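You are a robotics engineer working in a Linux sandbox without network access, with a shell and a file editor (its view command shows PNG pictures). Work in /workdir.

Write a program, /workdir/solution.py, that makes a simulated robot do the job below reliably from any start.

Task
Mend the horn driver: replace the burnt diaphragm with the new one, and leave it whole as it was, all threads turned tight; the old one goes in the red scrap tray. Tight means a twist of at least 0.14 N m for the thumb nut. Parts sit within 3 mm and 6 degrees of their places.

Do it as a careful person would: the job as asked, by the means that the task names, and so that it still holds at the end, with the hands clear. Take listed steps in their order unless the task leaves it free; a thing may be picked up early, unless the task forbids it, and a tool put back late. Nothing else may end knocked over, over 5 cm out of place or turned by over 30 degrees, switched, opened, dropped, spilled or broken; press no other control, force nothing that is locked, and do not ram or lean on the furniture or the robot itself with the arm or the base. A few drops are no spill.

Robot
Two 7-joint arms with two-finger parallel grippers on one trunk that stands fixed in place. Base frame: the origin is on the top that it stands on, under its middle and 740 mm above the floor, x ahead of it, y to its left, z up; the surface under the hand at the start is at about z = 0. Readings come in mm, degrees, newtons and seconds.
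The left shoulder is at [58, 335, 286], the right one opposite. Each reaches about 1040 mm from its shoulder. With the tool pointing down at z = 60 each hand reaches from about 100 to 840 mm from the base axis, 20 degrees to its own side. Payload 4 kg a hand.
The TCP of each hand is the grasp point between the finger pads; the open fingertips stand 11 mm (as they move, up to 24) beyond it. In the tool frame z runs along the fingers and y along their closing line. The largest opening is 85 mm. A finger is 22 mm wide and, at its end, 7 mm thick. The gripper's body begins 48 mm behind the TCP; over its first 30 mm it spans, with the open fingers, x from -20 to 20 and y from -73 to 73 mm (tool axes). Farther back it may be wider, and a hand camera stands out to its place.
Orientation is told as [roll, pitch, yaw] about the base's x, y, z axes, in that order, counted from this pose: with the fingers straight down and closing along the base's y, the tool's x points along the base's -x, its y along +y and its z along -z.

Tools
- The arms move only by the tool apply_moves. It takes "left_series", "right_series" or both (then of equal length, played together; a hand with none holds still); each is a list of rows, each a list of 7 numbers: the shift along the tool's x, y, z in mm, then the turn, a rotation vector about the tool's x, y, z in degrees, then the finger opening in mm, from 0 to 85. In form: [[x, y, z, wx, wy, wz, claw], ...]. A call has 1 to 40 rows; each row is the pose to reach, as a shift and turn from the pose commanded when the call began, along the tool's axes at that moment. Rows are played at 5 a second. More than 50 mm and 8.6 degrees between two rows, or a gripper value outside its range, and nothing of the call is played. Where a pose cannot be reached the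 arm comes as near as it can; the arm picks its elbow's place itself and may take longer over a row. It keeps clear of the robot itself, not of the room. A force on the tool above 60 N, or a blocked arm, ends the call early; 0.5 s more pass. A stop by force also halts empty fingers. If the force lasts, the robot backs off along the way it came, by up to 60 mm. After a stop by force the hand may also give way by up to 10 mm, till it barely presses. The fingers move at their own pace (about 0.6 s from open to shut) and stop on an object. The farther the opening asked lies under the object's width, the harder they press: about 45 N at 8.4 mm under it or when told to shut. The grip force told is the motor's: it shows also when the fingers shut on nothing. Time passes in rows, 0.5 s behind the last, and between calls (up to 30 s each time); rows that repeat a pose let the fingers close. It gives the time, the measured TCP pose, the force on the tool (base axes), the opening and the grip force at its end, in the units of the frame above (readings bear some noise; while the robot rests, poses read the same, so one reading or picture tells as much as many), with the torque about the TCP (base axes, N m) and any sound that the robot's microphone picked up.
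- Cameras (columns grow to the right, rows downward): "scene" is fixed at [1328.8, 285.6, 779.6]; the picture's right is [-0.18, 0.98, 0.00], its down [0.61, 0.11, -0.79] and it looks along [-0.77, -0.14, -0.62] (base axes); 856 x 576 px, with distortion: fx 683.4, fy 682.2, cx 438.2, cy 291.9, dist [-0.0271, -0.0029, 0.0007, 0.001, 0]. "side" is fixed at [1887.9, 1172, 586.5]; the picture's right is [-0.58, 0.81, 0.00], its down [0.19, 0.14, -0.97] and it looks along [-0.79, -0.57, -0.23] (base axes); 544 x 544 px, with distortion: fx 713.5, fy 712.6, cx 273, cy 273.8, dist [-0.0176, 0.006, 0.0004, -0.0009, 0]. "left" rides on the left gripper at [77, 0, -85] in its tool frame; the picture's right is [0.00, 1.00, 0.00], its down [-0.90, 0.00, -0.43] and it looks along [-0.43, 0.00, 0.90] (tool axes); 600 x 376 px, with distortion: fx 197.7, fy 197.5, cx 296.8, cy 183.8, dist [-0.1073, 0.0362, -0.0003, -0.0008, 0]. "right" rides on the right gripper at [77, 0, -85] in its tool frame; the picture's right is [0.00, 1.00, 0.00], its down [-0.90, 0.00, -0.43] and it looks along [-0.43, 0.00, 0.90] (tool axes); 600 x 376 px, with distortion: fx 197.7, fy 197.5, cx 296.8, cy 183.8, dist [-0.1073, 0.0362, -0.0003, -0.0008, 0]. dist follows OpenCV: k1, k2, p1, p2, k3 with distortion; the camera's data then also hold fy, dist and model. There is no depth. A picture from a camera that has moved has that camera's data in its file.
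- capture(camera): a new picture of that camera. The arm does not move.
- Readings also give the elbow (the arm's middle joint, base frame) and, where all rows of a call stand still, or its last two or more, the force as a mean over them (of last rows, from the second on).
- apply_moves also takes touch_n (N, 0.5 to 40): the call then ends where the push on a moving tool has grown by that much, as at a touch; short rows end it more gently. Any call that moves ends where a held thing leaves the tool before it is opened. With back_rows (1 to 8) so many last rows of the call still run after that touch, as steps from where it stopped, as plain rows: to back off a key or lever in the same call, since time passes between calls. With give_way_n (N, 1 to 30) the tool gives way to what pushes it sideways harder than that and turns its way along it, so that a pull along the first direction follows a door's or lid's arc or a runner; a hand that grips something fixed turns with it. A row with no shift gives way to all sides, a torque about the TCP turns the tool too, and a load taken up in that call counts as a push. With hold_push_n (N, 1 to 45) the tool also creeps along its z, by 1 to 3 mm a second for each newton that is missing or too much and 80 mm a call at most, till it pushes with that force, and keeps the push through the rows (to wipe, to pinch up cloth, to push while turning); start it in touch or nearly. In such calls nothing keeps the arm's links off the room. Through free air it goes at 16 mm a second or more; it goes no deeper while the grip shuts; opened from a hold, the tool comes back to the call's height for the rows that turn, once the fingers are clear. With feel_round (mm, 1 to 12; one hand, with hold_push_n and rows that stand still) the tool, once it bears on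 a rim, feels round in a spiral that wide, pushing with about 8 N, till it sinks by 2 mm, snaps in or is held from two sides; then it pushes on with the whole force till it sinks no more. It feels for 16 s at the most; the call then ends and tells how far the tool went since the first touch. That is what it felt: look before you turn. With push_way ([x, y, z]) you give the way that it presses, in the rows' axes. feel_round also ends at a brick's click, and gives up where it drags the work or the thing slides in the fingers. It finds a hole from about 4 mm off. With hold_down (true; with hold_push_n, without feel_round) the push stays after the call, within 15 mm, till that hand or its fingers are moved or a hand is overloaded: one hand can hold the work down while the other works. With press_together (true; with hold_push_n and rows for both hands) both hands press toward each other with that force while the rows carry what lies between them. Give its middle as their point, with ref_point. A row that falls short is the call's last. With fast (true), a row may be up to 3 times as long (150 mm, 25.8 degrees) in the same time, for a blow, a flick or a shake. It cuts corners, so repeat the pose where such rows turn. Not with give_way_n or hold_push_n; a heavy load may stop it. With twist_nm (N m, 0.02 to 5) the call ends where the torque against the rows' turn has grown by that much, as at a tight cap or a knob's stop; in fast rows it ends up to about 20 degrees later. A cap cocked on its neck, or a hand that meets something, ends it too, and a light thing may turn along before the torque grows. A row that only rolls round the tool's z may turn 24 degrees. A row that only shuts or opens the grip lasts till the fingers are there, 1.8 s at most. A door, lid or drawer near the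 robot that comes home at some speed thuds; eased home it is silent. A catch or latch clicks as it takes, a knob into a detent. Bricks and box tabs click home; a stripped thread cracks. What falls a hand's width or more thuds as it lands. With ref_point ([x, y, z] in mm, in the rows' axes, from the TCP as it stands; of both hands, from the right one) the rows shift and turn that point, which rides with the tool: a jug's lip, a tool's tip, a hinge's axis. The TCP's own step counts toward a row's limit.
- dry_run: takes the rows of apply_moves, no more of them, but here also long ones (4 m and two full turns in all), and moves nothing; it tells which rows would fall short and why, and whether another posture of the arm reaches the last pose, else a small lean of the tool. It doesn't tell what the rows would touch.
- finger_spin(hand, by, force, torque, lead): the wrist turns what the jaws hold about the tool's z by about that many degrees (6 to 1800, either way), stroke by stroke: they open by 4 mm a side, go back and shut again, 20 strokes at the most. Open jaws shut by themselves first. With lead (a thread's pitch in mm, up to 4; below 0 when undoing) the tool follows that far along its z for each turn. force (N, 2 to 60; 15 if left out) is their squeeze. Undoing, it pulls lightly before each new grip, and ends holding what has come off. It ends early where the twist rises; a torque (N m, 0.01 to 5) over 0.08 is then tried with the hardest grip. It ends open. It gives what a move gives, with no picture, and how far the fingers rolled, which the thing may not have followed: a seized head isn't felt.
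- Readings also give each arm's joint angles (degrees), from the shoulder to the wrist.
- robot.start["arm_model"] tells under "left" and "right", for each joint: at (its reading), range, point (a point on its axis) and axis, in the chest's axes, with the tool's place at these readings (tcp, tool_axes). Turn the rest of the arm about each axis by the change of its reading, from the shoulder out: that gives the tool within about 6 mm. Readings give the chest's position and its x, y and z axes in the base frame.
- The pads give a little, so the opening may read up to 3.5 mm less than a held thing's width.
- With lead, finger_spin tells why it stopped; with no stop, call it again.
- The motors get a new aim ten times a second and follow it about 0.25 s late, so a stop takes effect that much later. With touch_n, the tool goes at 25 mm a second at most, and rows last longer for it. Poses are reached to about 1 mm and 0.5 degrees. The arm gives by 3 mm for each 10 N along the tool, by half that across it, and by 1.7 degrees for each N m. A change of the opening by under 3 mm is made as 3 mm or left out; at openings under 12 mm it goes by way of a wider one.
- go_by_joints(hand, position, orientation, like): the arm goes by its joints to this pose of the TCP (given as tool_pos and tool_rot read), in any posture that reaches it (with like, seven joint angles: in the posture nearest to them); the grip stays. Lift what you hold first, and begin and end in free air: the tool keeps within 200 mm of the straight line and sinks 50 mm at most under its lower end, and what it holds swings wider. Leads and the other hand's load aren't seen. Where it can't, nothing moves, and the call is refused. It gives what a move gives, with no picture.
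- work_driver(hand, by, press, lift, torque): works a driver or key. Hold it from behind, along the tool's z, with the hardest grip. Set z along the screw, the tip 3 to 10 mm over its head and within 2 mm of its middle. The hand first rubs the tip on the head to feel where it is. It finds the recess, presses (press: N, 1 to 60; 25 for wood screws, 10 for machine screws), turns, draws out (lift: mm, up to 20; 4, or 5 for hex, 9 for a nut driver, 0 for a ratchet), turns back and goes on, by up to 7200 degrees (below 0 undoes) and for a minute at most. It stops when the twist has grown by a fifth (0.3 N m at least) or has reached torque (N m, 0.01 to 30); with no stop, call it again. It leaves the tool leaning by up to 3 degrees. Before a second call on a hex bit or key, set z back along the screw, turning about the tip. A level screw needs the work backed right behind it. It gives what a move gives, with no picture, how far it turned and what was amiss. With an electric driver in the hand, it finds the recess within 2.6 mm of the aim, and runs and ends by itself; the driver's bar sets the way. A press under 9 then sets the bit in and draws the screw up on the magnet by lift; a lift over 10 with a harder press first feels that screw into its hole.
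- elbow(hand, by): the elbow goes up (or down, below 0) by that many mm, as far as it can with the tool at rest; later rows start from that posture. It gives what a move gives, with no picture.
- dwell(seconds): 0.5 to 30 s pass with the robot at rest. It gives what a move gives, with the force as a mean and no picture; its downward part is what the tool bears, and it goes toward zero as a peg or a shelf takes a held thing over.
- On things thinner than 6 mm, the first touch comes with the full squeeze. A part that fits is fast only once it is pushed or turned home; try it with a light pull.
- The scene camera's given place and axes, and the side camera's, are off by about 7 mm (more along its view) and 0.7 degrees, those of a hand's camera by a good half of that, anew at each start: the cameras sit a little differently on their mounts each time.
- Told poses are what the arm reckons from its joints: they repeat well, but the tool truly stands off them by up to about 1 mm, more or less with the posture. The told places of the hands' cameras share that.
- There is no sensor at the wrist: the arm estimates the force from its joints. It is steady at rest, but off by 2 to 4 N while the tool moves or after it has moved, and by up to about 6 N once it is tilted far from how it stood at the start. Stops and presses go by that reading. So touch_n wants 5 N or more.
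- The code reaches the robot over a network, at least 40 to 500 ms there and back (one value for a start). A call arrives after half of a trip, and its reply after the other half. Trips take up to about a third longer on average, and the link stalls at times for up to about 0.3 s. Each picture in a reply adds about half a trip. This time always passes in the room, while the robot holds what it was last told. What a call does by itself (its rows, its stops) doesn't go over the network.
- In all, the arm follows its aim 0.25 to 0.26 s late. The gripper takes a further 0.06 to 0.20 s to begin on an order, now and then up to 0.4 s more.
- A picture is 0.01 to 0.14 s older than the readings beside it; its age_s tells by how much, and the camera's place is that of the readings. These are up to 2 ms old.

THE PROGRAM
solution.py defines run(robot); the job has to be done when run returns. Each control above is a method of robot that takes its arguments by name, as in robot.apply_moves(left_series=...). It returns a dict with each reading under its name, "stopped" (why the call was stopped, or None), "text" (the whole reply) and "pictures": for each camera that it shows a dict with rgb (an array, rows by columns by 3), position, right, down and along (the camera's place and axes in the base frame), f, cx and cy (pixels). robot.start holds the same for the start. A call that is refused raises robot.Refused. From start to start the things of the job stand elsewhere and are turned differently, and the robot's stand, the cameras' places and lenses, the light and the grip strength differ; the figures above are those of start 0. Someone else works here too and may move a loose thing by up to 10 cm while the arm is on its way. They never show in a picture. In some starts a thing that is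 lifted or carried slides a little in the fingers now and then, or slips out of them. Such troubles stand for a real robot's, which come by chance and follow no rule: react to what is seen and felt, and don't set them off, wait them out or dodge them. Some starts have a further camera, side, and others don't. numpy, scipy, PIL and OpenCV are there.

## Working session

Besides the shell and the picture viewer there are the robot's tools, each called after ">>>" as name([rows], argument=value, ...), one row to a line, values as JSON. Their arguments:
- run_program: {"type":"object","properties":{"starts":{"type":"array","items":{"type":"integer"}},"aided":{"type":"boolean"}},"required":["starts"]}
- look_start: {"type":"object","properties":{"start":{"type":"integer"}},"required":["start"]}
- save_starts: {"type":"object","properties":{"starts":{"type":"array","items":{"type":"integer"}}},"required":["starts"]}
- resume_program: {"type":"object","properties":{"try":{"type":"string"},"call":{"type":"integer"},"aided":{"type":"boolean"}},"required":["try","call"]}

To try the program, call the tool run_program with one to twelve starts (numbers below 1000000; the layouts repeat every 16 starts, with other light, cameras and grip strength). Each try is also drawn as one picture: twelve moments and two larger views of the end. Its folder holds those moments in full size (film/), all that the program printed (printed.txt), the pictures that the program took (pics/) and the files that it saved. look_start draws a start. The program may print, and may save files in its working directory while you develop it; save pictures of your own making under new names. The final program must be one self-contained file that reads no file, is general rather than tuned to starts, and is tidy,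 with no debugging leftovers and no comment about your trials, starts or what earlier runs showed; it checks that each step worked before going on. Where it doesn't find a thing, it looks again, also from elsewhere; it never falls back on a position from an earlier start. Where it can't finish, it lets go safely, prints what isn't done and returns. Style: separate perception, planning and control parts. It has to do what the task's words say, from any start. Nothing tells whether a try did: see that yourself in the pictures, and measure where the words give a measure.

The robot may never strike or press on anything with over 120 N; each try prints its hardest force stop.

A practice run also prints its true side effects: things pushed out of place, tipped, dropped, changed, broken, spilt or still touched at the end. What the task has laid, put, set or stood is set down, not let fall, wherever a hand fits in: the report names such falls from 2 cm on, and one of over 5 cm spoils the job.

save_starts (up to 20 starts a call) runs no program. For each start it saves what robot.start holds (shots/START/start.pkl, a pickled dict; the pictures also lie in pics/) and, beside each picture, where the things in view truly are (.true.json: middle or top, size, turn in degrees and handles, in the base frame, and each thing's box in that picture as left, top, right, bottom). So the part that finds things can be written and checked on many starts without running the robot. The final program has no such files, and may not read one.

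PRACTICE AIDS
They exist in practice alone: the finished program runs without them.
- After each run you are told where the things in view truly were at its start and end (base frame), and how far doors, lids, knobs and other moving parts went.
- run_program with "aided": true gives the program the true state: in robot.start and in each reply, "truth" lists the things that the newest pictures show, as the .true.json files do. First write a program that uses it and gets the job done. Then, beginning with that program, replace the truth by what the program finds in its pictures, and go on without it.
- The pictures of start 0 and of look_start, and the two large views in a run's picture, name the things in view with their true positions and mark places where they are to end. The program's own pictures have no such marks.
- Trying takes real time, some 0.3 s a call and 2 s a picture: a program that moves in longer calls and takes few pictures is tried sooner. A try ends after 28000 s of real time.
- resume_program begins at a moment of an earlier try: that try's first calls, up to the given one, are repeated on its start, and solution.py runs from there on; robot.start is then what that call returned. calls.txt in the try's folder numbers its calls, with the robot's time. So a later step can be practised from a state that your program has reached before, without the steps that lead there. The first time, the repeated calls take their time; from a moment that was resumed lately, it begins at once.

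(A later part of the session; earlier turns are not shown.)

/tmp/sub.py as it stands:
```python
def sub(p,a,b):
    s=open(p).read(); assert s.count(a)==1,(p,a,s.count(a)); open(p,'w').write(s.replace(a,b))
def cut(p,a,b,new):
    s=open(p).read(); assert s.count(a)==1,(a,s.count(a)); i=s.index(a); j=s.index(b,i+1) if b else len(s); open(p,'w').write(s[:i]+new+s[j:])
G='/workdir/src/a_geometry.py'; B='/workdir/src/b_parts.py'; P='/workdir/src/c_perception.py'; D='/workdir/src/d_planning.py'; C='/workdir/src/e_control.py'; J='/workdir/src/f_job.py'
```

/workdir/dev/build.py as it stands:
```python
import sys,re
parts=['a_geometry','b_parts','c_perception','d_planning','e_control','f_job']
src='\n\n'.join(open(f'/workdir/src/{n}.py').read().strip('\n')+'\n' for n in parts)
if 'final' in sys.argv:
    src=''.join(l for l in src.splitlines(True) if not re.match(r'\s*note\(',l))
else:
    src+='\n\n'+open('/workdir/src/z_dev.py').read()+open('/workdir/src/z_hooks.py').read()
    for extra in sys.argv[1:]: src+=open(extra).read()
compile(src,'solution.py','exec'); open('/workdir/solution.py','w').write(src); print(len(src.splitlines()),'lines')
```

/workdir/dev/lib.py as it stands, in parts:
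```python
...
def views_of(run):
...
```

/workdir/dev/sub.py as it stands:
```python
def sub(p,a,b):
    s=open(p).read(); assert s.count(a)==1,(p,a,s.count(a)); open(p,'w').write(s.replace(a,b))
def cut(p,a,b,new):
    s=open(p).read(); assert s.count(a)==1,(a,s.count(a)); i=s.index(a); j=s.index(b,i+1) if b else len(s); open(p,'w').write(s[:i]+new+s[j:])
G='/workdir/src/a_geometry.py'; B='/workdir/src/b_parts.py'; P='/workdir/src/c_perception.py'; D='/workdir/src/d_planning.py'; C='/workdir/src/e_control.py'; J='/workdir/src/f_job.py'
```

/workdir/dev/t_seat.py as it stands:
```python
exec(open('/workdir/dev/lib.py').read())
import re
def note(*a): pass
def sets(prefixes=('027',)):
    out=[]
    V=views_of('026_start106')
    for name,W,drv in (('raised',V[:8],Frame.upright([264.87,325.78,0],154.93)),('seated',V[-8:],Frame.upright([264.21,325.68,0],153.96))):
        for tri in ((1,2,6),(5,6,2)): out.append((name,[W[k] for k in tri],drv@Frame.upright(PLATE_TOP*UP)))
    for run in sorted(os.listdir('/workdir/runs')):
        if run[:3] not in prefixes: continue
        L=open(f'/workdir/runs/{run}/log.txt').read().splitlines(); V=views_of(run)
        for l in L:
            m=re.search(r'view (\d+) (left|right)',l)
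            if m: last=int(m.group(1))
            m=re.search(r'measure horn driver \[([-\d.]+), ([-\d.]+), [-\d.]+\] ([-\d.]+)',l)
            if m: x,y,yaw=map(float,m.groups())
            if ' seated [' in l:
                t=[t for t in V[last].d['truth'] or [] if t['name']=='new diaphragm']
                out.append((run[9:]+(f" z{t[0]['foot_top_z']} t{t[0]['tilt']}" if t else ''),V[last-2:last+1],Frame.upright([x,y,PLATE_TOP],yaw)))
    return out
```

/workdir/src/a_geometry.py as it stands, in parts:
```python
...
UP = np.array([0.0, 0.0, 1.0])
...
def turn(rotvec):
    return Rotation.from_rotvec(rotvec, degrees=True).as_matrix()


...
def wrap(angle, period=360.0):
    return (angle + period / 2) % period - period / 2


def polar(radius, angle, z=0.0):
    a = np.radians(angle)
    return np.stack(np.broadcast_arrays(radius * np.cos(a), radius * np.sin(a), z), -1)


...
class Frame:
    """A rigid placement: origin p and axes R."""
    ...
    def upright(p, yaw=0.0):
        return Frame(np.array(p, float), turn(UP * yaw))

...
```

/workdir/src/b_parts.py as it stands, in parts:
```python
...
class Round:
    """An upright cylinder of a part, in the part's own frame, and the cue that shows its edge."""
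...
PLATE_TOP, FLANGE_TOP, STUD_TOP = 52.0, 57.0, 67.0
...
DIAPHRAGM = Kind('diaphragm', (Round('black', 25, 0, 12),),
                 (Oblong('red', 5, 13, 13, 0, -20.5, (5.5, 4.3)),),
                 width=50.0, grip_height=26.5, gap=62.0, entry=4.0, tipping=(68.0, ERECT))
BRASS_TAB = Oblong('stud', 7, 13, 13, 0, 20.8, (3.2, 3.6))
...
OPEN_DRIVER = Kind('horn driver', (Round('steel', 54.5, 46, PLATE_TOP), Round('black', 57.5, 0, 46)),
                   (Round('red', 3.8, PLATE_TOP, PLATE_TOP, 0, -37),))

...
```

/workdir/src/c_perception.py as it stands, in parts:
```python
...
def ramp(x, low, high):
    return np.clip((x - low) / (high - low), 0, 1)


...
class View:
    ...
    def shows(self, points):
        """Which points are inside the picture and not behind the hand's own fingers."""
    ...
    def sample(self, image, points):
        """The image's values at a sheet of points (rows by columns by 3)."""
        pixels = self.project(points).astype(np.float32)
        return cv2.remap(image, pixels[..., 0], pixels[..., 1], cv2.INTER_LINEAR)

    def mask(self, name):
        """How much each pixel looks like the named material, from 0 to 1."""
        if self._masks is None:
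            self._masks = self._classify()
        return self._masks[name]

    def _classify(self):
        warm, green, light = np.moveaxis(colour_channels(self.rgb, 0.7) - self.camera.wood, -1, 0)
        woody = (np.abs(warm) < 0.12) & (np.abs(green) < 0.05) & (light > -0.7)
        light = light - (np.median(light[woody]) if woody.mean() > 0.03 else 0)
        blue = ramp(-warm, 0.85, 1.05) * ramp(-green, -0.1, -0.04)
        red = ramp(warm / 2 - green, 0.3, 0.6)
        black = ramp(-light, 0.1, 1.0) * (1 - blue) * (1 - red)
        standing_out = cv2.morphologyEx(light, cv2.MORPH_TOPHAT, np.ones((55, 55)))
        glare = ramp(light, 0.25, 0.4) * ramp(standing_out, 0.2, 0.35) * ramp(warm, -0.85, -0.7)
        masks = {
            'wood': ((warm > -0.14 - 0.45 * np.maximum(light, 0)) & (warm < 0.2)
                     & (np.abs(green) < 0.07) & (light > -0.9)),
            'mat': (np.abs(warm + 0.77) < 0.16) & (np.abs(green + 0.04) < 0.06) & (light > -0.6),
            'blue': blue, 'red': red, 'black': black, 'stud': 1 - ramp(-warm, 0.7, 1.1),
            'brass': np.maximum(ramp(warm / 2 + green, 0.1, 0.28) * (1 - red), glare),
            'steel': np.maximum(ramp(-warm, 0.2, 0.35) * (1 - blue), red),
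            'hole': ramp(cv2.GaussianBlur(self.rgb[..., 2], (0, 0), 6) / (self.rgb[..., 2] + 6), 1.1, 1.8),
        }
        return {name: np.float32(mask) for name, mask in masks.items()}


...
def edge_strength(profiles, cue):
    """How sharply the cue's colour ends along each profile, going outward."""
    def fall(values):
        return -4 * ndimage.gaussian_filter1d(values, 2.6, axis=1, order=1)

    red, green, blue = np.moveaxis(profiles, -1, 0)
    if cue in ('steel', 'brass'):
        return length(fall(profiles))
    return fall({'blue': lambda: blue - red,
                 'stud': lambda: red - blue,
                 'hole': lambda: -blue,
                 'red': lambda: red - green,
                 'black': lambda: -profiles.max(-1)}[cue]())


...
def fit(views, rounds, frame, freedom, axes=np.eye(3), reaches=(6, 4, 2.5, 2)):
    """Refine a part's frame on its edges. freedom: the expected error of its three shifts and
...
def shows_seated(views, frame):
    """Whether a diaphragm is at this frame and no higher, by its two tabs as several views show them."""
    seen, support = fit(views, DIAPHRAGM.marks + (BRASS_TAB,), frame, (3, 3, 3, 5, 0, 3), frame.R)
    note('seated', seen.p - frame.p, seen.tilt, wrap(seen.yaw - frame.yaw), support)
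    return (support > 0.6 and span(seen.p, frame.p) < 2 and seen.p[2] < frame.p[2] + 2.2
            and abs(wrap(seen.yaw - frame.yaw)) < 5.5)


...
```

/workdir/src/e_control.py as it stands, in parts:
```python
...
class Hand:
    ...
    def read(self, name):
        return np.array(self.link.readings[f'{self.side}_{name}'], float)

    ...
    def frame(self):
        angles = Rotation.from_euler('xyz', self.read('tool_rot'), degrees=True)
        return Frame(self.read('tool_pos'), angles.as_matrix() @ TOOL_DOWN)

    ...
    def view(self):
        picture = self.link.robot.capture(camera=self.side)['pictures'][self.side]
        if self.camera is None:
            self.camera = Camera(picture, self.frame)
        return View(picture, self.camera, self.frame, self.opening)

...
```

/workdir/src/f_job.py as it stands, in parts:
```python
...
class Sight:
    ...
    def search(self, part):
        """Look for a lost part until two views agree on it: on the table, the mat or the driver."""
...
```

View /tmp/a.png

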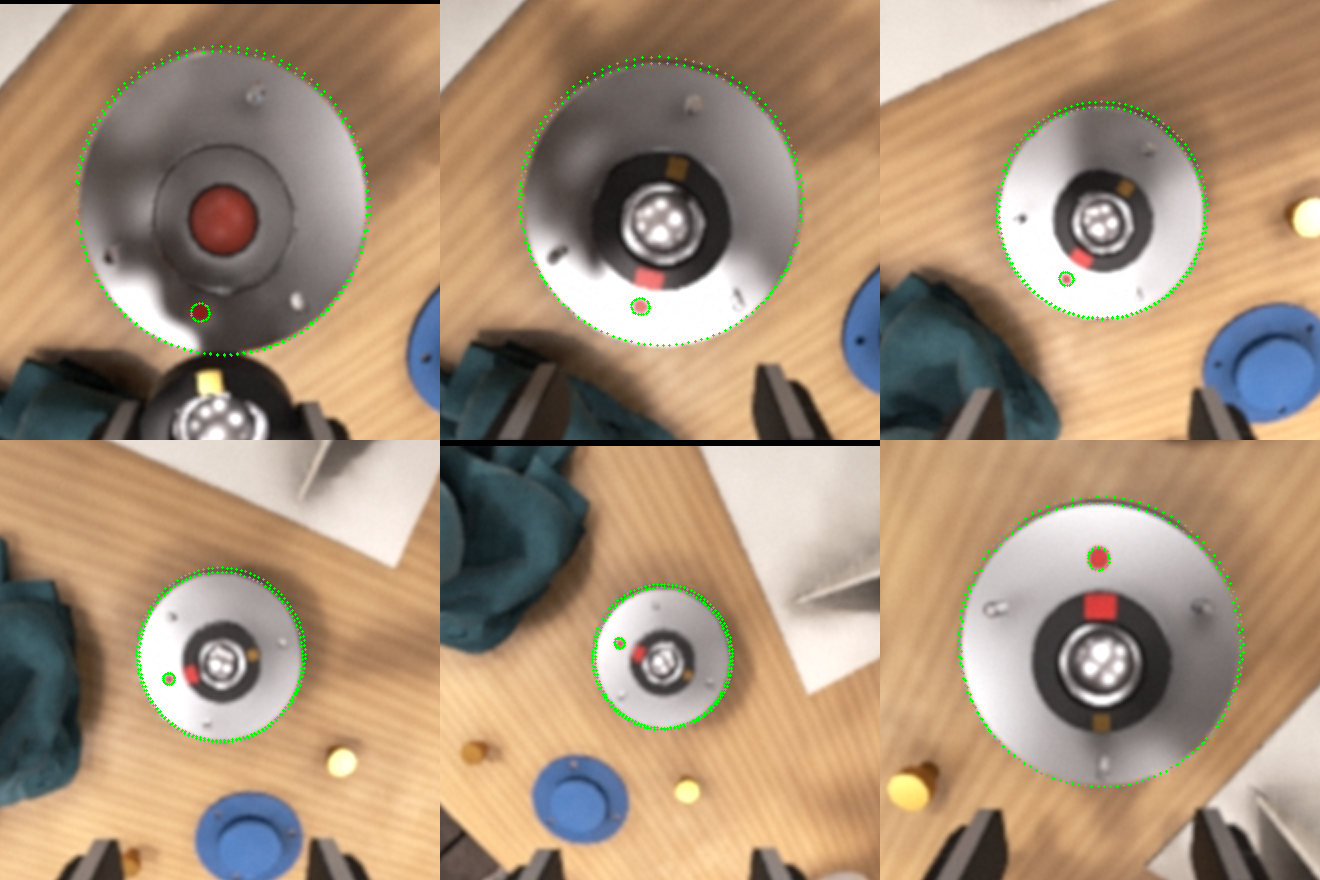

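```bash
cd /workdir && python3 - <<'EOF'
exec(open('/workdir/dev/sub.py').read())
sub(P,"""            'steel': np.maximum(""","""            'dot': ramp(cv2.morphologyEx(warm / 2 - green, cv2.MORPH_TOPHAT, np.ones((21, 21))), 0.15, 0.45),
            'steel': np.maximum(""")
sub(P,"""                 'red': lambda: red - green,
""","""                 'red': lambda: red - green,
                 'dot': lambda: red - green,
""")
sub(B,"(Round('red', 3.8, PLATE_TOP","(Round('dot', 3.8, PLATE_TOP")
EOF
cat > /tmp/t4.py <<'EOF'
exec(open('/workdir/dev/lib.py').read())
import re
def note(*a): pass
def totals(view,cue,place):
    yaws=np.arange(0,360,1.0); patch = np.concatenate([polar(r, np.arange(0, 360, 30)) for r in (0.35, 0.8)])
    local=patch*3.8+[0,-37,52]
    pts=place+np.einsum('aij,kj->aki', turn(yaws[:, None] * UP), local)
    return (view.sample(view.mask(cue), pts) * view.shows(pts)).mean(1)
for run in sorted(os.listdir('/workdir/runs')):
    if run[:3] not in ('025','027','028','030'): continue
    L=open(f'/workdir/runs/{run}/log.txt').read().splitlines(); V=views_of(run); opened=False; out=[]; seen=set()
    for l in L:
        if 'STEP put the burnt' in l: opened=True
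        if 'fit cover' in l: opened=False
        m=re.search(r'view (\d+) (left|right)',l)
        if m: last=int(m.group(1))
        m=re.search(r'measure horn driver \[([-\d.]+), ([-\d.]+), [-\d.]+\] ([-\d.]+)',l)
        if m: x,y,yaw=map(float,m.groups())
        if opened and 'horn driver [' in l and last not in seen:
            seen.add(last); r=''
            for cue in ('red','dot'):
                t=totals(V[last],cue,np.array([x,y,0])); near=np.abs(wrap(np.arange(360)-yaw))<14
                r+=f'{t[near].max():.2f}/{t[~near].max():.2f} '
            out.append(r)
    print(run[9:],'| '.join(out))
EOF
python3 /tmp/t4.py
```

```text
100 0.85/0.00 0.99/0.00 | 0.89/0.00 1.00/0.00 | 0.79/0.00 0.99/0.00 | 0.83/0.00 1.00/0.00 
101 0.85/0.00 1.00/0.00 | 0.86/0.00 1.00/0.00 | 0.89/0.00 1.00/0.00 | 0.73/0.00 0.98/0.00 
102 0.76/0.00 0.99/0.00 | 0.92/0.00 1.00/0.00 | 0.95/0.00 1.00/0.00 | 0.72/0.00 0.98/0.00 | 0.48/0.00 0.85/0.00 | 0.91/0.00 1.00/0.00 | 0.86/0.00 1.00/0.00 | 0.68/0.00 0.95/0.00 | 0.74/0.00 0.99/0.00 
103 0.85/0.00 0.99/0.00 | 0.86/0.00 1.00/0.00 | 0.78/0.00 0.99/0.00 | 0.92/0.00 1.00/0.00 
104 0.64/0.00 0.92/0.00 | 0.68/0.00 0.84/0.00 | 0.93/0.00 1.00/0.00 | 0.78/0.00 0.96/0.00 | 0.00/0.00 0.00/0.00 | 0.68/0.00 0.96/0.00 | 0.81/0.00 1.00/0.00 | 0.82/0.00 1.00/0.00 | 0.71/0.00 0.95/0.00 
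105 0.97/0.00 1.00/0.00 | 0.97/0.00 1.00/0.00 | 0.90/0.00 1.00/0.00 | 0.98/0.00 1.00/0.00 
106 0.61/0.00 0.94/0.00 | 0.73/0.00 1.00/0.00 | 0.62/0.00 0.94/0.00 | 0.68/0.00 0.98/0.00 
107 0.84/0.00 0.98/0.00 | 0.86/0.00 0.99/0.00 | 0.85/0.00 1.00/0.00 | 0.86/0.00 1.00/0.00 
103 0.85/0.00 0.99/0.00 | 0.73/0.00 0.96/0.00 | 0.79/0.00 0.99/0.00 | 0.94/0.00 1.00/0.00 
106 0.67/0.00 0.97/0.00 | 0.75/0.00 0.99/0.00 | 0.63/0.00 0.95/0.00 | 0.72/0.00 0.99/0.00 
108 0.82/0.00 0.98/0.00 | 0.88/0.00 1.00/0.00 | 0.80/0.00 1.00/0.00 | 0.70/0.00 0.98/0.00 
109 0.76/0.00 0.99/0.00 | 0.97/0.00 1.00/0.00 | 0.42/0.00 0.85/0.00 | 0.64/0.00 0.91/0.00 
110 0.81/0.00 0.99/0.00 | 0.99/0.00 1.00/0.00 | 0.98/0.00 1.00/0.00 | 0.67/0.00 0.95/0.00 | 0.63/0.00 0.93/0.00 | 0.92/0.00 1.00/0.00 
111 0.72/0.00 0.99/0.00 | 0.98/0.00 1.00/0.00 | 0.59/0.00 0.95/0.00 | 0.72/0.00 0.99/0.00 
112 0.78/0.00 1.00/0.00 | 0.84/0.00 0.99/0.00 | 0.86/0.00 1.00/0.00 | 0.76/0.00 1.00/0.00 
113 0.94/0.00 1.00/0.00 | 0.95/0.00 1.00/0.00 | 0.91/0.00 1.00/0.00 | 0.79/0.00 0.99/0.00 
114 0.82/0.00 0.98/0.00 | 0.88/0.00 1.00/0.00 | 0.84/0.00 0.99/0.00 | 0.83/0.00 0.95/0.00 
115 0.70/0.00 0.91/0.00 | 0.75/0.00 0.89/0.00 | 0.78/0.00 0.96/0.01 | 0.91/0.00 1.00/0.00 | 0.82/0.00 0.97/0.00 | 0.96/0.00 1.00/0.00 | 0.99/0.00 1.00/0.00 | 0.97/0.00 1.00/0.00 | 0.94/0.00 1.00/0.00 
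116 0.90/0.00 1.00/0.00 | 0.96/0.00 1.00/0.00 | 0.92/0.00 1.00/0.00 | 0.94/0.00 1.00/0.00 
117 0.89/0.00 1.00/0.00 | 0.83/0.00 0.99/0.00 | 0.86/0.00 0.99/0.00 | 0.77/0.00 0.99/0.00 
118 0.78/0.00 0.98/0.00 | 0.90/0.00 1.00/0.00 | 0.95/0.00 1.00/0.00 | 0.75/0.00 0.99/0.00 | 0.56/0.00 0.90/0.00 | 0.92/0.00 1.00/0.00 | 0.96/0.00 1.00/0.00 | 0.93/0.00 1.00/0.00 | 0.83/0.00 1.00/0.00 
119 0.84/0.00 0.99/0.00 | 0.83/0.00 0.99/0.00 | 0.83/0.00 0.99/0.00 | 0.74/0.00 0.99/0.00 
120 0.59/0.00 0.82/0.00 | 0.41/0.02 0.57/0.07 | 0.82/0.00 0.96/0.00 | 0.66/0.00 0.81/0.00 | 0.00/0.00 0.00/0.00 | 0.72/0.00 0.94/0.00 | 0.89/0.00 1.00/0.00 | 0.89/0.00 1.00/0.00 | 0.66/0.00 0.94/0.00 
121 0.90/0.00 1.00/0.00 | 0.97/0.00 1.00/0.00 | 0.90/0.00 1.00/0.00 | 0.88/0.00 1.00/0.00 
122 0.70/0.00 0.97/0.00 | 0.76/0.00 0.99/0.00 | 0.71/0.00 1.00/0.00 | 0.68/0.00 0.97/0.00 | 0.73/0.00 0.99/0.00 
123 0.84/0.00 1.00/0.00 | 0.96/0.00 1.00/0.00 | 0.75/0.00 0.99/0.00 | 0.72/0.00 0.97/0.00 
124 
125 0.66/0.00 0.98/0.00 | 0.94/0.00 1.00/0.00 | 0.02/0.00 0.63/0.00 | 0.02/0.00 0.55/0.00 | 0.01/0.00 0.65/0.00 | 0.00/0.00 0.64/0.00 | 0.00/0.00 0.56/0.00 | 0.66/0.00 0.95/0.00 | 0.70/0.00 0.97/0.00 | 0.45/0.00 0.85/0.00 
126 0.88/0.00 1.00/0.00 | 0.86/0.00 1.00/0.00 | 0.85/0.00 1.00/0.00 | 0.96/0.00 1.00/0.00 
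127 0.86/0.00 1.00/0.00 | 0.97/0.00 1.00/0.00 | 0.64/0.00 0.96/0.00 | 0.68/0.00 0.98/0.00 
```

```bash
cd /workdir && cat > /tmp/t1.py <<'EOF'
exec(open('/workdir/dev/t_seat.py').read())
for name,V,f in sets(('027','028','030')):
    seen, support = fit(V, DIAPHRAGM.marks + (BRASS_TAB,), f, (3, 3, 3, 5, 0, 3), f.R)
    drv=Frame.upright(f.p*[1,1,0],f.yaw)
    dot,s2=fit(V,OPEN_DRIVER.marks,drv,(3,3,3,0,0,0))
    rim,s3=fit(V,OPEN_DRIVER.rounds[:1],drv,(3,3,3,0,0,0))
    print(name, np.round(seen.p-f.p,1), round(support,2),'dot',np.round(dot.p-drv.p,1),round(s2,2),'rim',np.round(rim.p-drv.p,1),round(s3,2), ' diff',round(seen.p[2]-52-dot.p[2],1), round(seen.p[2]-52-rim.p[2],1))
EOF
python3 /tmp/t1.py
```

```text
raised [-1.3 -0.5  3.5] 1.0 dot [ 0.3 -0.3  0.5] 0.9 rim [-0.2 -0.1 -0.5] 0.93  diff 2.9 4.0
raised [-1.4 -0.4  3.6] 1.0 dot [ 0.3 -0.2  0.7] 0.9 rim [-0.4 -0.  -1.1] 0.92  diff 2.9 4.7
seated [ 0.4  0.7 -0. ] 1.0 dot [ 0.5  0.1 -0.1] 0.95 rim [ 0.3  0.2 -0.5] 0.93  diff 0.1 0.5
seated [0.4 0.7 0. ] 0.97 dot [0.5 0.2 0. ] 1.0 rim [ 0.3  0.2 -0.9] 0.94  diff -0.0 0.9
103 z[52.0, 65.0] t0 [-0.6 -0.7  0.9] 0.97 dot [ 0.3 -0.1 -0.1] 0.93 rim [ 0.1 -0.6 -1. ] 0.99  diff 1.0 1.8
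106 z[52.0, 65.0] t0 [-0.7  0.4  0.2] 1.0 dot [ 0.8 -0.5 -0.6] 0.77 rim [-0.2 -0.  -0.5] 0.91  diff 0.8 0.7
108 z[52.0, 65.0] t0 [-0.2  0.2  0.9] 1.0 dot [-0.2  0.1  0.9] 1.0 rim [-0.5 -0.1 -1. ] 0.91  diff -0.0 1.9
109 z[52.0, 65.0] t0 [ 0.4 -0.7  0.6] 0.75 dot [ 0.5  0.3 -0.7] 0.75 rim [ 0.2 -0.3 -0.2] 0.89  diff 1.4 0.9
110 z[52.0, 65.0] t0 [ 0.5 -0.2  0.7] 0.99 dot [-0.1 -0.2  0.3] 0.97 rim [-0.1 -0.2 -0.4] 0.88  diff 0.3 1.0
110 z[52.0, 65.0] t0 [0.2 0.1 0.7] 0.99 dot [ 0.1 -0.1  0.2] 0.95 rim [ 0.4  0.2 -0.7] 0.92  diff 0.4 1.4
111 z[52.0, 65.0] t0 [-1.1 -0.4  1.1] 0.92 dot [-0.5  0.9 -1. ] 0.77 rim [-0.2 -0.3 -0.4] 0.94  diff 2.1 1.5
112 z[52.0, 65.0] t0 [0.2 0.4 0.9] 0.94 dot [0.3 0.4 0.8] 1.0 rim [ 0.3  0.4 -1.4] 0.94  diff 0.1 2.3
113 z[52.0, 65.0] t0 [0.8 0.6 0.6] 0.99 dot [0.3 0.1 0.4] 1.0 rim [ 0.   0.6 -1.5] 0.94  diff 0.2 2.1
114 z[52.0, 65.0] t0 [-0.1  0.2  0.5] 1.0 dot [ 0.  -0.4  0.7] 1.0 rim [ 0.2 -0.6 -1.1] 0.94  diff -0.2 1.5
115 z[52.0, 65.0] t0 [0.7 0.8 1.6] 1.0 dot [ 0.1 -0.1  1.1] 0.93 rim [ 0.1 -0.2  0.2] 0.88  diff 0.5 1.4
116 z[52.0, 65.0] t0 [-0.2 -0.1  0.4] 0.99 dot [-0.1  0.1  0.2] 1.0 rim [-0.5 -0.2 -1.1] 0.96  diff 0.2 1.5
117 z[52.0, 65.0] t0 [0.4 0.6 0.6] 0.91 dot [ 0.6  0.5 -0.1] 1.0 rim [ 0.4  0.2 -1.3] 0.93  diff 0.7 2.0
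118 [-0.3  0.9  1.4] 1.0 dot [-0.2  0.2  0.6] 1.0 rim [-0.   0.1  0.3] 0.86  diff 0.8 1.1
119 [0.  0.  0.5] 0.99 dot [-0.1  0.3 -0.1] 0.95 rim [ 0.7  0.4 -0.8] 0.91  diff 0.5 1.3
120 [0.1 0.3 1.8] 1.0 dot [-0.1  0.2  1.3] 0.98 rim [-0.2  0.   0.2] 0.93  diff 0.5 1.6
121 [-0.2 -0.4  0.4] 0.98 dot [-0.1  0.   0.2] 0.92 rim [-0.6  0.  -1.3] 0.94  diff 0.3 1.8
122 [-0.3  1.  -0.1] 1.0 dot [ 0.1  0.2 -0.1] 0.98 rim [-0.2  0.1 -0.7] 0.94  diff 0.0 0.6
123 [ 0.6 -0.7  0.8] 0.81 dot [0.1 0.  0.3] 0.92 rim [-0.1 -0.2 -0.4] 0.89  diff 0.5 1.3
125 [0.8 0.6 0.5] 1.0 dot [0.1 0.2 0.6] 1.0 rim [ 0.   0.2 -0.6] 0.9  diff -0.1 1.2
126 [ 0.5 -0.4  0.5] 1.0 dot [ 0.1 -0.1  0.3] 0.93 rim [ 0.  -0.3 -0.8] 0.91  diff 0.2 1.3
127 [-0.3  0.1  0.2] 0.98 dot [-0.1  0.  -0. ] 0.92 rim [ 0.1 -0.5 -0.8] 0.96  diff 0.3 1.0
```

```bash
cd /workdir && python3 - <<'EOF'
exec(open('/workdir/dev/sub.py').read())
sub(P,"seen.p[2] < frame.p[2] + 2.2\n","seen.p[2] < frame.p[2] + 2.4\n")
EOF
python3 dev/build.py
```

```text
2311 lines
```

>>> run_program(starts=[124,128,129,130,131,132,133,134,135,136])

```text
start 124: the program ran to its end; ended at 1173 s after 419 calls; force stops 0; side effects: none; picture: runs/031_start124/film.png
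truly, at the start (base frame, mm): horn driver middle [220.0, 518.0, 34.0], turned -166.0 degrees; new diaphragm middle [681.0, -272.0, 27.0], turned 1.0 degrees; driver back cover middle [220.0, 518.0, 62.0], turned -166.0 degrees; thumb nut middle [230.0, 477.0, 71.0], turned -166.0 degrees; thumb nut middle [251.0, 547.0, 71.0], turned -166.0 degrees; thumb nut middle [180.0, 530.0, 71.0], turned -166.0 degrees; red scrap tray top [645.0, -148.0, 15.0], turned 149.0 degrees; horn driver leaflet middle [481.0, 141.0, 133.0], turned 8.0 degrees; horn driver work board middle [520.0, -214.0, 10.0], turned 1.0 degrees; scrap tray middle [645.0, -148.0, 24.0], turned 149.0 degrees
truly, at the end (base frame, mm): horn driver middle [220.0, 518.0, 34.0], turned -167.0 degrees; new diaphragm middle [221.0, 518.0, 59.0], turned -166.0 degrees; driver back cover middle [220.0, 518.0, 61.0], turned -168.0 degrees; thumb nut middle [229.0, 477.0, 71.0], turned -73.0 degrees; thumb nut middle [251.0, 546.0, 71.0], turned -34.0 degrees; thumb nut middle [180.0, 530.0, 71.0], turned -152.0 degrees; burnt diaphragm middle [645.0, -147.0, 23.0], turned -151.0 degrees; red scrap tray top [645.0, -147.0, 15.0], turned 149.0 degrees
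the fingers missed the cover; trying again
The horn driver is mended.
t 1173.0

start 128: the program ran to its end; ended at 1103 s after 406 calls; force stops 0; side effects: none; picture: runs/031_start128/film.png
truly, at the start (base frame, mm): horn driver middle [362.0, 375.0, 34.0], turned 144.0 degrees; new diaphragm middle [733.0, -318.0, 27.0], turned -1.0 degrees; driver back cover middle [362.0, 375.0, 62.0], turned 144.0 degrees; thumb nut middle [337.0, 341.0, 71.0], turned 144.0 degrees; thumb nut middle [404.0, 370.0, 71.0], turned 144.0 degrees; thumb nut middle [345.0, 413.0, 71.0], turned 144.0 degrees; red scrap tray top [766.0, -183.0, 15.0], turned -2.0 degrees; horn driver leaflet middle [606.0, 76.0, 133.0], turned 4.0 degrees; teal tour t-shirt middle [734.0, 349.0, 41.0], its own corners (two of the hem, then the upper outer ends) [[690.0, 213.0, 2.0], [716.0, 349.0, 1.0], [811.0, 263.0, 3.0], [655.0, 279.0, 1.0]], the middle of its top edge [743.0, 488.0, 9.0], 13% lying open; horn driver work board middle [574.0, -255.0, 10.0], turned -1.0 degrees
truly, at the end (base frame, mm): horn driver middle [360.0, 374.0, 34.0], turned 144.0 degrees; new diaphragm middle [360.0, 374.0, 59.0], turned 144.0 degrees; driver back cover middle [360.0, 374.0, 61.0], turned 143.0 degrees; thumb nut middle [335.0, 340.0, 71.0], turned -126.0 degrees; thumb nut middle [402.0, 370.0, 71.0], turned -88.0 degrees; thumb nut middle [343.0, 413.0, 71.0], turned -117.0 degrees; burnt diaphragm middle [767.0, -183.0, 23.0], turned 134.0 degrees; red scrap tray top [766.0, -183.0, 15.0], turned -2.0 degrees
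The horn driver is mended.
t 1102.6

start 129: the program ran to its end; ended at 1143 s after 399 calls; force stops 0; side effects: none; picture: runs/031_start129/film.png
truly, at the start (base frame, mm): horn driver middle [294.0, 242.0, 34.0], turned 108.0 degrees; new diaphragm middle [721.0, -423.0, 27.0], turned 4.0 degrees; driver back cover middle [294.0, 242.0, 62.0], turned 108.0 degrees; thumb nut middle [254.0, 230.0, 71.0], turned 108.0 degrees; thumb nut middle [325.0, 214.0, 71.0], turned 108.0 degrees; thumb nut middle [303.0, 284.0, 71.0], turned 108.0 degrees; red scrap tray top [700.0, -285.0, 15.0], turned -179.0 degrees; horn driver leaflet middle [656.0, -33.0, 133.0], turned -2.0 degrees
truly, at the end (base frame, mm): horn driver middle [294.0, 244.0, 34.0], turned 108.0 degrees; new diaphragm middle [294.0, 243.0, 59.0], turned 110.0 degrees; driver back cover middle [294.0, 244.0, 61.0], turned 108.0 degrees; thumb nut middle [254.0, 230.0, 71.0], turned 87.0 degrees; thumb nut middle [325.0, 216.0, 71.0], turned -167.0 degrees; thumb nut middle [302.0, 285.0, 71.0], turned -146.0 degrees; burnt diaphragm middle [700.0, -285.0, 23.0], turned 107.0 degrees; red scrap tray top [700.0, -285.0, 15.0], turned -179.0 degrees
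the fingers missed the cover; trying again
The horn driver is mended.
t 1143.2

start 130: the program ran to its end; ended at 1191 s after 417 calls; force stops 0; side effects: none; picture: runs/031_start130/film.png
truly, at the start (base frame, mm): horn driver middle [333.0, 396.0, 34.0], turned 174.0 degrees; new diaphragm middle [696.0, -240.0, 27.0], turned -3.0 degrees; driver back cover middle [333.0, 396.0, 62.0], turned 174.0 degrees; thumb nut middle [328.0, 354.0, 71.0], turned 174.0 degrees; thumb nut middle [371.0, 413.0, 71.0], turned 174.0 degrees; thumb nut middle [299.0, 421.0, 71.0], turned 174.0 degrees; red scrap tray top [677.0, -115.0, 15.0], turned -62.0 degrees; horn driver leaflet middle [532.0, 141.0, 133.0], turned 7.0 degrees; teal tour t-shirt middle [584.0, 449.0, 41.0], its own corners (two of the hem, then the upper outer ends) [[540.0, 313.0, 2.0], [566.0, 449.0, 1.0], [661.0, 363.0, 3.0], [505.0, 379.0, 1.0]], the middle of its top edge [593.0, 588.0, 9.0], 13% lying open; horn driver work board middle [539.0, -172.0, 10.0], turned -3.0 degrees; scrap tray middle [677.0, -115.0, 24.0], turned -62.0 degrees
truly, at the end (base frame, mm): horn driver middle [331.0, 397.0, 34.0], turned 172.0 degrees; new diaphragm middle [331.0, 397.0, 59.0], turned 172.0 degrees; driver back cover middle [331.0, 398.0, 61.0], turned 172.0 degrees; thumb nut middle [325.0, 356.0, 71.0], turned -103.0 degrees; thumb nut middle [370.0, 413.0, 71.0], turned -94.0 degrees; thumb nut middle [298.0, 423.0, 71.0], turned -98.0 degrees; burnt diaphragm middle [677.0, -114.0, 23.0], turned 117.0 degrees; red scrap tray top [677.0, -115.0, 15.0], turned -62.0 degrees
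The horn driver is mended.
t 1191.2

start 131: the program ran to its end; ended at 1186 s after 401 calls; force stops 0; side effects: none; picture: runs/031_start131/film.png
truly, at the start (base frame, mm): horn driver middle [357.0, 266.0, 34.0], turned -91.0 degrees; new diaphragm middle [718.0, -448.0, 27.0], turned 0.0 degrees; driver back cover middle [357.0, 266.0, 62.0], turned -91.0 degrees; thumb nut middle [399.0, 265.0, 71.0], turned -91.0 degrees; thumb nut middle [337.0, 302.0, 71.0], turned -91.0 degrees; thumb nut middle [335.0, 230.0, 71.0], turned -91.0 degrees; red scrap tray top [643.0, -272.0, 15.0], turned 89.0 degrees; horn driver leaflet middle [632.0, -100.0, 133.0], turned 0.0 degrees; teal tour t-shirt middle [734.0, 249.0, 41.0], its own corners (two of the hem, then the upper outer ends) [[690.0, 113.0, 2.0], [716.0, 249.0, 1.0], [811.0, 163.0, 3.0], [655.0, 179.0, 1.0]], the middle of its top edge [743.0, 388.0, 9.0], 13% lying open; scrap tray middle [643.0, -272.0, 24.0], turned 89.0 degrees
truly, at the end (base frame, mm): horn driver middle [356.0, 265.0, 34.0], turned -92.0 degrees; new diaphragm middle [355.0, 266.0, 59.0], turned -92.0 degrees; driver back cover middle [355.0, 265.0, 61.0], turned -92.0 degrees; thumb nut middle [398.0, 264.0, 71.0], turned -12.0 degrees; thumb nut middle [336.0, 302.0, 71.0], turned -128.0 degrees; thumb nut middle [334.0, 229.0, 71.0], turned 29.0 degrees; burnt diaphragm middle [643.0, -272.0, 23.0], turned -62.0 degrees; red scrap tray top [643.0, -272.0, 15.0], turned 89.0 degrees
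The horn driver is mended.
t 1186.3

start 132: the program ran to its end; ended at 1113 s after 394 calls; force stops 0; side effects: none; picture: runs/031_start132/film.png
truly, at the start (base frame, mm): horn driver middle [243.0, 252.0, 34.0], turned -178.0 degrees; new diaphragm middle [718.0, -367.0, 27.0], turned 0.0 degrees; driver back cover middle [243.0, 252.0, 62.0], turned -178.0 degrees; thumb nut middle [245.0, 210.0, 71.0], turned -178.0 degrees; thumb nut middle [279.0, 275.0, 71.0], turned -178.0 degrees; thumb nut middle [206.0, 272.0, 71.0], turned -178.0 degrees; red scrap tray top [838.0, -258.0, 15.0], turned 0.0 degrees; horn driver leaflet middle [642.0, 18.0, 133.0], turned -9.0 degrees; teal tour t-shirt middle [734.0, 349.0, 41.0], its own corners (two of the hem, then the upper outer ends) [[690.0, 213.0, 2.0], [716.0, 349.0, 1.0], [811.0, 263.0, 3.0], [655.0, 279.0, 1.0]], the middle of its top edge [743.0, 488.0, 9.0], 13% lying open
truly, at the end (base frame, mm): horn driver middle [243.0, 253.0, 34.0], turned -177.0 degrees; new diaphragm middle [244.0, 253.0, 59.0], turned -175.0 degrees; driver back cover middle [243.0, 253.0, 61.0], turned -177.0 degrees; thumb nut middle [245.0, 211.0, 71.0], turned -43.0 degrees; thumb nut middle [279.0, 275.0, 71.0], turned 20.0 degrees; thumb nut middle [206.0, 272.0, 71.0], turned -39.0 degrees; burnt diaphragm middle [839.0, -258.0, 23.0], turned 165.0 degrees; red scrap tray top [838.0, -258.0, 15.0], turned 0.0 degrees
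The horn driver is mended.
t 1113.2

start 133: the program ran to its end; ended at 1210 s after 424 calls; force stops 0; side effects: none; picture: runs/031_start133/film.png
truly, at the start (base frame, mm): horn driver middle [407.0, 407.0, 34.0], turned 129.0 degrees; new diaphragm middle [677.0, -261.0, 27.0], turned 2.0 degrees; driver back cover middle [407.0, 407.0, 62.0], turned 129.0 degrees; thumb nut middle [374.0, 380.0, 71.0], turned 129.0 degrees; thumb nut middle [446.0, 392.0, 71.0], turned 129.0 degrees; thumb nut middle [400.0, 448.0, 71.0], turned 129.0 degrees; red scrap tray top [637.0, -89.0, 15.0], turned -81.0 degrees; horn driver leaflet middle [540.0, 119.0, 133.0], turned -5.0 degrees; teal tour t-shirt middle [684.0, 449.0, 41.0], its own corners (two of the hem, then the upper outer ends) [[640.0, 313.0, 2.0], [666.0, 449.0, 1.0], [761.0, 363.0, 3.0], [605.0, 379.0, 1.0]], the middle of its top edge [693.0, 588.0, 9.0], 13% lying open; scrap tray middle [637.0, -89.0, 24.0], turned -81.0 degrees; horn driver work board middle [515.0, -207.0, 10.0], turned 2.0 degrees
truly, at the end (base frame, mm): horn driver middle [405.0, 405.0, 34.0], turned 130.0 degrees; new diaphragm middle [405.0, 405.0, 59.0], turned 129.0 degrees; driver back cover middle [405.0, 405.0, 61.0], turned 129.0 degrees; thumb nut middle [373.0, 378.0, 71.0], turned -152.0 degrees; thumb nut middle [445.0, 391.0, 71.0], turned -140.0 degrees; thumb nut middle [398.0, 447.0, 71.0], turned -108.0 degrees; burnt diaphragm middle [637.0, -89.0, 23.0], turned 69.0 degrees; red scrap tray top [637.0, -89.0, 15.0], turned -81.0 degrees
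The horn driver is mended.
t 1210.1

start 134: the program ran to its end; ended at 1246 s after 402 calls; force stops 0; side effects: none; picture: runs/031_start134/film.png
truly, at the start (base frame, mm): horn driver middle [361.0, 171.0, 34.0], turned -178.0 degrees; new diaphragm middle [736.0, -409.0, 27.0], turned -3.0 degrees; driver back cover middle [361.0, 171.0, 62.0], turned -178.0 degrees; thumb nut middle [363.0, 129.0, 71.0], turned -178.0 degrees; thumb nut middle [396.0, 194.0, 71.0], turned -178.0 degrees; thumb nut middle [324.0, 191.0, 71.0], turned -178.0 degrees; red scrap tray top [703.0, -222.0, 15.0], turned 52.0 degrees; teal tour t-shirt middle [684.0, 299.0, 41.0], its own corners (two of the hem, then the upper outer ends) [[640.0, 163.0, 2.0], [666.0, 299.0, 1.0], [761.0, 213.0, 3.0], [605.0, 229.0, 1.0]], the middle of its top edge [693.0, 438.0, 9.0], 13% lying open; horn driver leaflet middle [642.0, -29.0, 133.0], turned 1.0 degrees
truly, at the end (base frame, mm): horn driver middle [360.0, 172.0, 34.0], turned -177.0 degrees; new diaphragm middle [361.0, 172.0, 59.0], turned -175.0 degrees; driver back cover middle [361.0, 172.0, 61.0], turned -177.0 degrees; thumb nut middle [362.0, 130.0, 71.0], turned -109.0 degrees; thumb nut middle [396.0, 194.0, 71.0], turned -125.0 degrees; thumb nut middle [323.0, 191.0, 71.0], turned 92.0 degrees; burnt diaphragm middle [704.0, -222.0, 23.0], turned -173.0 degrees; red scrap tray top [703.0, -222.0, 15.0], turned 52.0 degrees
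The horn driver is mended.
t 1246.1

start 135: the program ran to its end; ended at 1505 s after 567 calls; force stops 0; side effects: none; picture: runs/031_start135/film.png
truly, at the start (base frame, mm): horn driver middle [364.0, 369.0, 34.0], turned -141.0 degrees; new diaphragm middle [718.0, -222.0, 27.0], turned 7.0 degrees; driver back cover middle [364.0, 369.0, 62.0], turned -141.0 degrees; thumb nut middle [390.0, 337.0, 71.0], turned -141.0 degrees; thumb nut middle [379.0, 409.0, 71.0], turned -141.0 degrees; thumb nut middle [322.0, 363.0, 71.0], turned -141.0 degrees; red scrap tray top [654.0, -52.0, 15.0], turned -77.0 degrees; horn driver leaflet middle [574.0, 147.0, 133.0], turned -4.0 degrees; scrap tray middle [654.0, -52.0, 24.0], turned -77.0 degrees; horn driver work board middle [552.0, -181.0, 10.0], turned 7.0 degrees; teal tour t-shirt middle [734.0, 449.0, 41.0], its own corners (two of the hem, then the upper outer ends) [[690.0, 313.0, 2.0], [716.0, 449.0, 1.0], [811.0, 363.0, 3.0], [655.0, 379.0, 1.0]], the middle of its top edge [743.0, 588.0, 9.0], 13% lying open
truly, at the end (base frame, mm): horn driver middle [362.0, 370.0, 34.0], turned -143.0 degrees; new diaphragm middle [362.0, 370.0, 59.0], turned -143.0 degrees; driver back cover middle [362.0, 370.0, 61.0], turned -143.0 degrees; thumb nut middle [387.0, 336.0, 71.0], turned 22.0 degrees; thumb nut middle [378.0, 409.0, 71.0], turned -58.0 degrees; thumb nut middle [320.0, 365.0, 71.0], turned -51.0 degrees; burnt diaphragm middle [653.0, -52.0, 23.0], turned 118.0 degrees; red scrap tray top [654.0, -52.0, 15.0], turned -77.0 degrees
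the new diaphragm does not sit in its place; trying again
the new diaphragm has shifted in the fingers; trying again
the thumb nut 3 slipped out of the fingers; trying again
the thumb nut 3 slipped out of the fingers; trying again
The horn driver is mended.
t 1505.0

start 136: the program ran to its end; ended at 1074 s after 408 calls; force stops 0; side effects: none; picture: runs/031_start136/film.png
truly, at the start (base frame, mm): horn driver middle [437.0, 284.0, 34.0], turned 107.0 degrees; new diaphragm middle [766.0, -359.0, 27.0], turned -7.0 degrees; driver back cover middle [437.0, 284.0, 62.0], turned 107.0 degrees; thumb nut middle [397.0, 271.0, 71.0], turned 107.0 degrees; thumb nut middle [468.0, 255.0, 71.0], turned 107.0 degrees; thumb nut middle [447.0, 325.0, 71.0], turned 107.0 degrees; red scrap tray top [739.0, -197.0, 15.0], turned 73.0 degrees; horn driver leaflet middle [614.0, 64.0, 133.0], turned -4.0 degrees; teal tour t-shirt middle [734.0, 349.0, 41.0], its own corners (two of the hem, then the upper outer ends) [[690.0, 213.0, 2.0], [716.0, 349.0, 1.0], [811.0, 263.0, 3.0], [655.0, 279.0, 1.0]], the middle of its top edge [743.0, 488.0, 9.0], 13% lying open
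truly, at the end (base frame, mm): horn driver middle [438.0, 282.0, 34.0], turned 108.0 degrees; new diaphragm middle [438.0, 283.0, 59.0], turned 108.0 degrees; driver back cover middle [438.0, 283.0, 61.0], turned 107.0 degrees; thumb nut middle [398.0, 269.0, 71.0], turned -171.0 degrees; thumb nut middle [469.0, 254.0, 71.0], turned 165.0 degrees; thumb nut middle [446.0, 323.0, 71.0], turned -112.0 degrees; burnt diaphragm middle [740.0, -198.0, 23.0], turned 103.0 degrees; red scrap tray top [739.0, -197.0, 15.0], turned 73.0 degrees
the fingers missed the cover; trying again
The horn driver is mended.
t 1074.0
```

```bash
cd /workdir; for s in 124 129 136; do echo == $s; grep -B9 -A12 "missed the cover" runs/031_start$s/log.txt | grep -vE "undo|state" | cut -c1-170; done; for r in runs/031_*; do grep -E "seated" $r/log.txt | cut -c1-220; done
```

```text
== 124
  653.7 disc cover -0.0 [394.17, 550.85, -0.67] -60.26 0.16 [-60.0] 0.51
  653.7 disc cover 12.0 [394.17, 550.85, -0.66] -60.27 0.15 [-61.0] 0.51
  653.7 disc cover 20.0 [397.33, 547.46, 15.47] -58.72 4.14 [] -0.1
  653.7 disc cover 35.0 [394.65, 542.92, 40.04] -58.94 11.6 [] -0.07
  653.7 disc cover 52.0 [417.83, 564.3, 56.38] -60.01 6.56 [] -0.08
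  653.7 disc cover 65.0 [412.85, 562.68, 66.17] -60.01 1.49 [] -0.14
  653.7 move cover left 102.86 True [394.19, 550.86, 28.0, -150.29, 0.0, 0.0] 4.0
  658.6 sink [-0.31, -0.44, -0.0]
  659.8 grasp cover 51.5 0.1
  661.4 TROUBLE the fingers missed the cover 
  664.1 move cover left 102.86 True [394.19, 550.86, 28.0, -150.29, 0.0, 0.0] 4.0
  665.7    #265 view 47 left [351.0, 526.0, 94.0, -150.0] j3 -37.0 
  665.7 spot cover [383.59, 540.26, -0.0] 0.12
  665.7 spot cover [354.59, 501.26, -0.0] 0.95
  665.7 move cover left 102.86 True [354.59, 501.26, 28.0, -150.29, 0.0, 0.0] 4.0
  667.6    #267 view 48 left [311.0, 476.0, 119.0, -150.0] j3 -44.0 
  667.6 spot cover [353.99, 500.66, -0.0] 0.93
  669.4    #269 view 49 left [354.0, 501.0, 66.0, -151.0] j3 -34.0 
  669.4 disc cover -0.0 [353.91, 501.62, -0.28] -55.07 0.08 [-55.29, -55.29] 1.0
  669.4 move cover left 102.81 True [353.96, 501.65, 28.0, -145.08, 0.0, 0.0] 4.0
  673.7 sink [-0.04, 0.45, -0.0]
  675.1 grasp cover 60.8 35.1
== 129
  574.9 disc cover 12.0 [472.43, 234.19, 6.28] 6.85 1.04 [] 0.07
  574.9 disc cover 20.0 [474.38, 228.55, 12.5] 4.21 12.33 [] -0.03
  574.9 disc cover 35.0 [474.42, 228.68, 34.55] -0.18 0.36 [] -0.15
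  574.9 disc cover 52.0 [489.82, 222.37, 45.92] -0.09 0.24 [] -0.09
  574.9 disc cover 65.0 [496.52, 219.67, 60.86] -0.03 2.44 [] -0.09
  574.9 move cover right 102.88 True [470.9, 235.13, 28.0, -210.14, 0.0, 0.0] 4.0
  579.5 sink [-0.7, -2.27, -0.0]
  581.5 sink [0.7, 1.93, 0.0]
  584.8 grasp cover 52.8 1.6
  586.5 TROUBLE the fingers missed the cover 
  589.0 move cover right 102.88 True [470.9, 235.13, 28.0, -210.14, 0.0, 0.0] 4.0
  590.6    #236 view 41 right [428.0, 260.0, 94.0, -210.0] j3 -41.0 
  590.6 spot cover [476.3, 248.53, 0.0] 0.04
  590.6 spot cover [507.3, 299.53, 0.0] 0.88
  590.6 move cover left 92.29 True [507.3, 299.53, 28.0, -90.14, 0.0, 0.0] 4.0
  602.0    #239 view 42 left [507.0, 249.0, 94.0, -90.0] j3 -12.0 
  602.0 spot cover [506.7, 300.93, 0.0] 0.93
  603.7    #241 view 43 left [507.0, 301.0, 67.0, -90.0] j3 -10.0 
  603.7 disc cover 0.0 [507.12, 300.08, -0.5] 9.58 0.52 [9.86, 8.86] 0.98
  603.7 move cover left 102.59 True [507.15, 300.18, 28.0, -80.36, 0.0, 0.0] 4.0
  608.1 sink [0.15, -0.12, 0.0]
  609.5 grasp cover 60.9 34.5
== 136
  556.1 disc cover 0.0 [514.98, 430.32, -0.26] 0.34 0.36 [-0.0] 0.51
  556.1 disc cover 12.0 [515.03, 430.15, -0.3] 50.88 1.21 [40.0] 0.35
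  556.1 disc cover 20.0 [515.45, 429.45, 18.86] -0.03 1.8 [] -0.12
  556.1 disc cover 35.0 [513.94, 427.69, 31.25] 0.08 7.93 [] -0.13
  556.1 disc cover 52.0 [535.07, 442.01, 52.5] -0.19 3.48 [] -0.07
  556.1 disc cover 65.0 [540.46, 444.05, 63.73] -0.24 0.95 [] -0.08
  556.1 move cover left 102.87 True [515.01, 430.35, 28.0, -149.64, 0.0, 0.0] 4.0
  560.9 sink [0.11, -0.35, 0.0]
  562.1 grasp cover 52.4 0.0
  563.5 TROUBLE the fingers missed the cover 
  566.0 move cover left 102.88 True [515.01, 430.35, 28.0, -149.64, 0.0, 0.0] 4.0
  567.6    #247 view 44 left [473.0, 404.0, 94.0, -150.0] j3 1.0 
  567.6 spot cover [500.41, 433.75, 0.0] 0.18
  567.6 spot cover [457.41, 444.75, 0.0] 0.89
  567.6 move cover left 102.88 True [457.41, 444.75, 28.0, -149.64, 0.0, 0.0] 4.0
  569.3    #249 view 45 left [414.0, 420.0, 94.0, -149.0] j3 1.0 
  569.3 spot cover [458.81, 444.15, 0.0] 0.94
  571.0    #251 view 46 left [459.0, 444.0, 67.0, -150.0] j3 1.0 
  571.0 disc cover 0.0 [457.45, 443.99, 0.01] -1.41 0.2 [-1.64, -1.64] 1.0
  571.0 move cover left 102.86 True [457.47, 443.99, 28.0, -151.41, 0.0, 0.0] 4.0
  575.0 sink [0.17, 0.29, -0.0]
  576.4 grasp cover 60.8 39.3
  649.5 seated [0.97, -0.8, 0.63] 0.94 1.41 0.97
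  604.5 seated [-0.21, -0.44, 0.13] 0.05 0.33 0.87
  570.9 seated [0.54, 0.63, 0.98] 0.09 0.14 1.0
  647.4 seated [0.2, -0.31, 0.65] 0.54 0.7 0.99
  552.3 seated [-0.74, 0.54, 1.08] 0.27 0.45 0.99
  575.1 seated [-0.18, 0.52, 0.95] 0.11 0.96 0.99
  644.9 seated [0.6, 0.06, 0.72] 0.47 -0.76 1.0
  593.8 seated [0.4, 0.37, 1.34] 0.29 2.58 0.96
  645.2 seated [-2.09, -0.13, 0.21] 0.05 -5.53 0.69
  748.6 seated [0.38, 0.66, 0.08] 1.3 0.31 0.96
  543.8 seated [0.43, 0.42, 0.61] 0.41 -0.22 0.99
```

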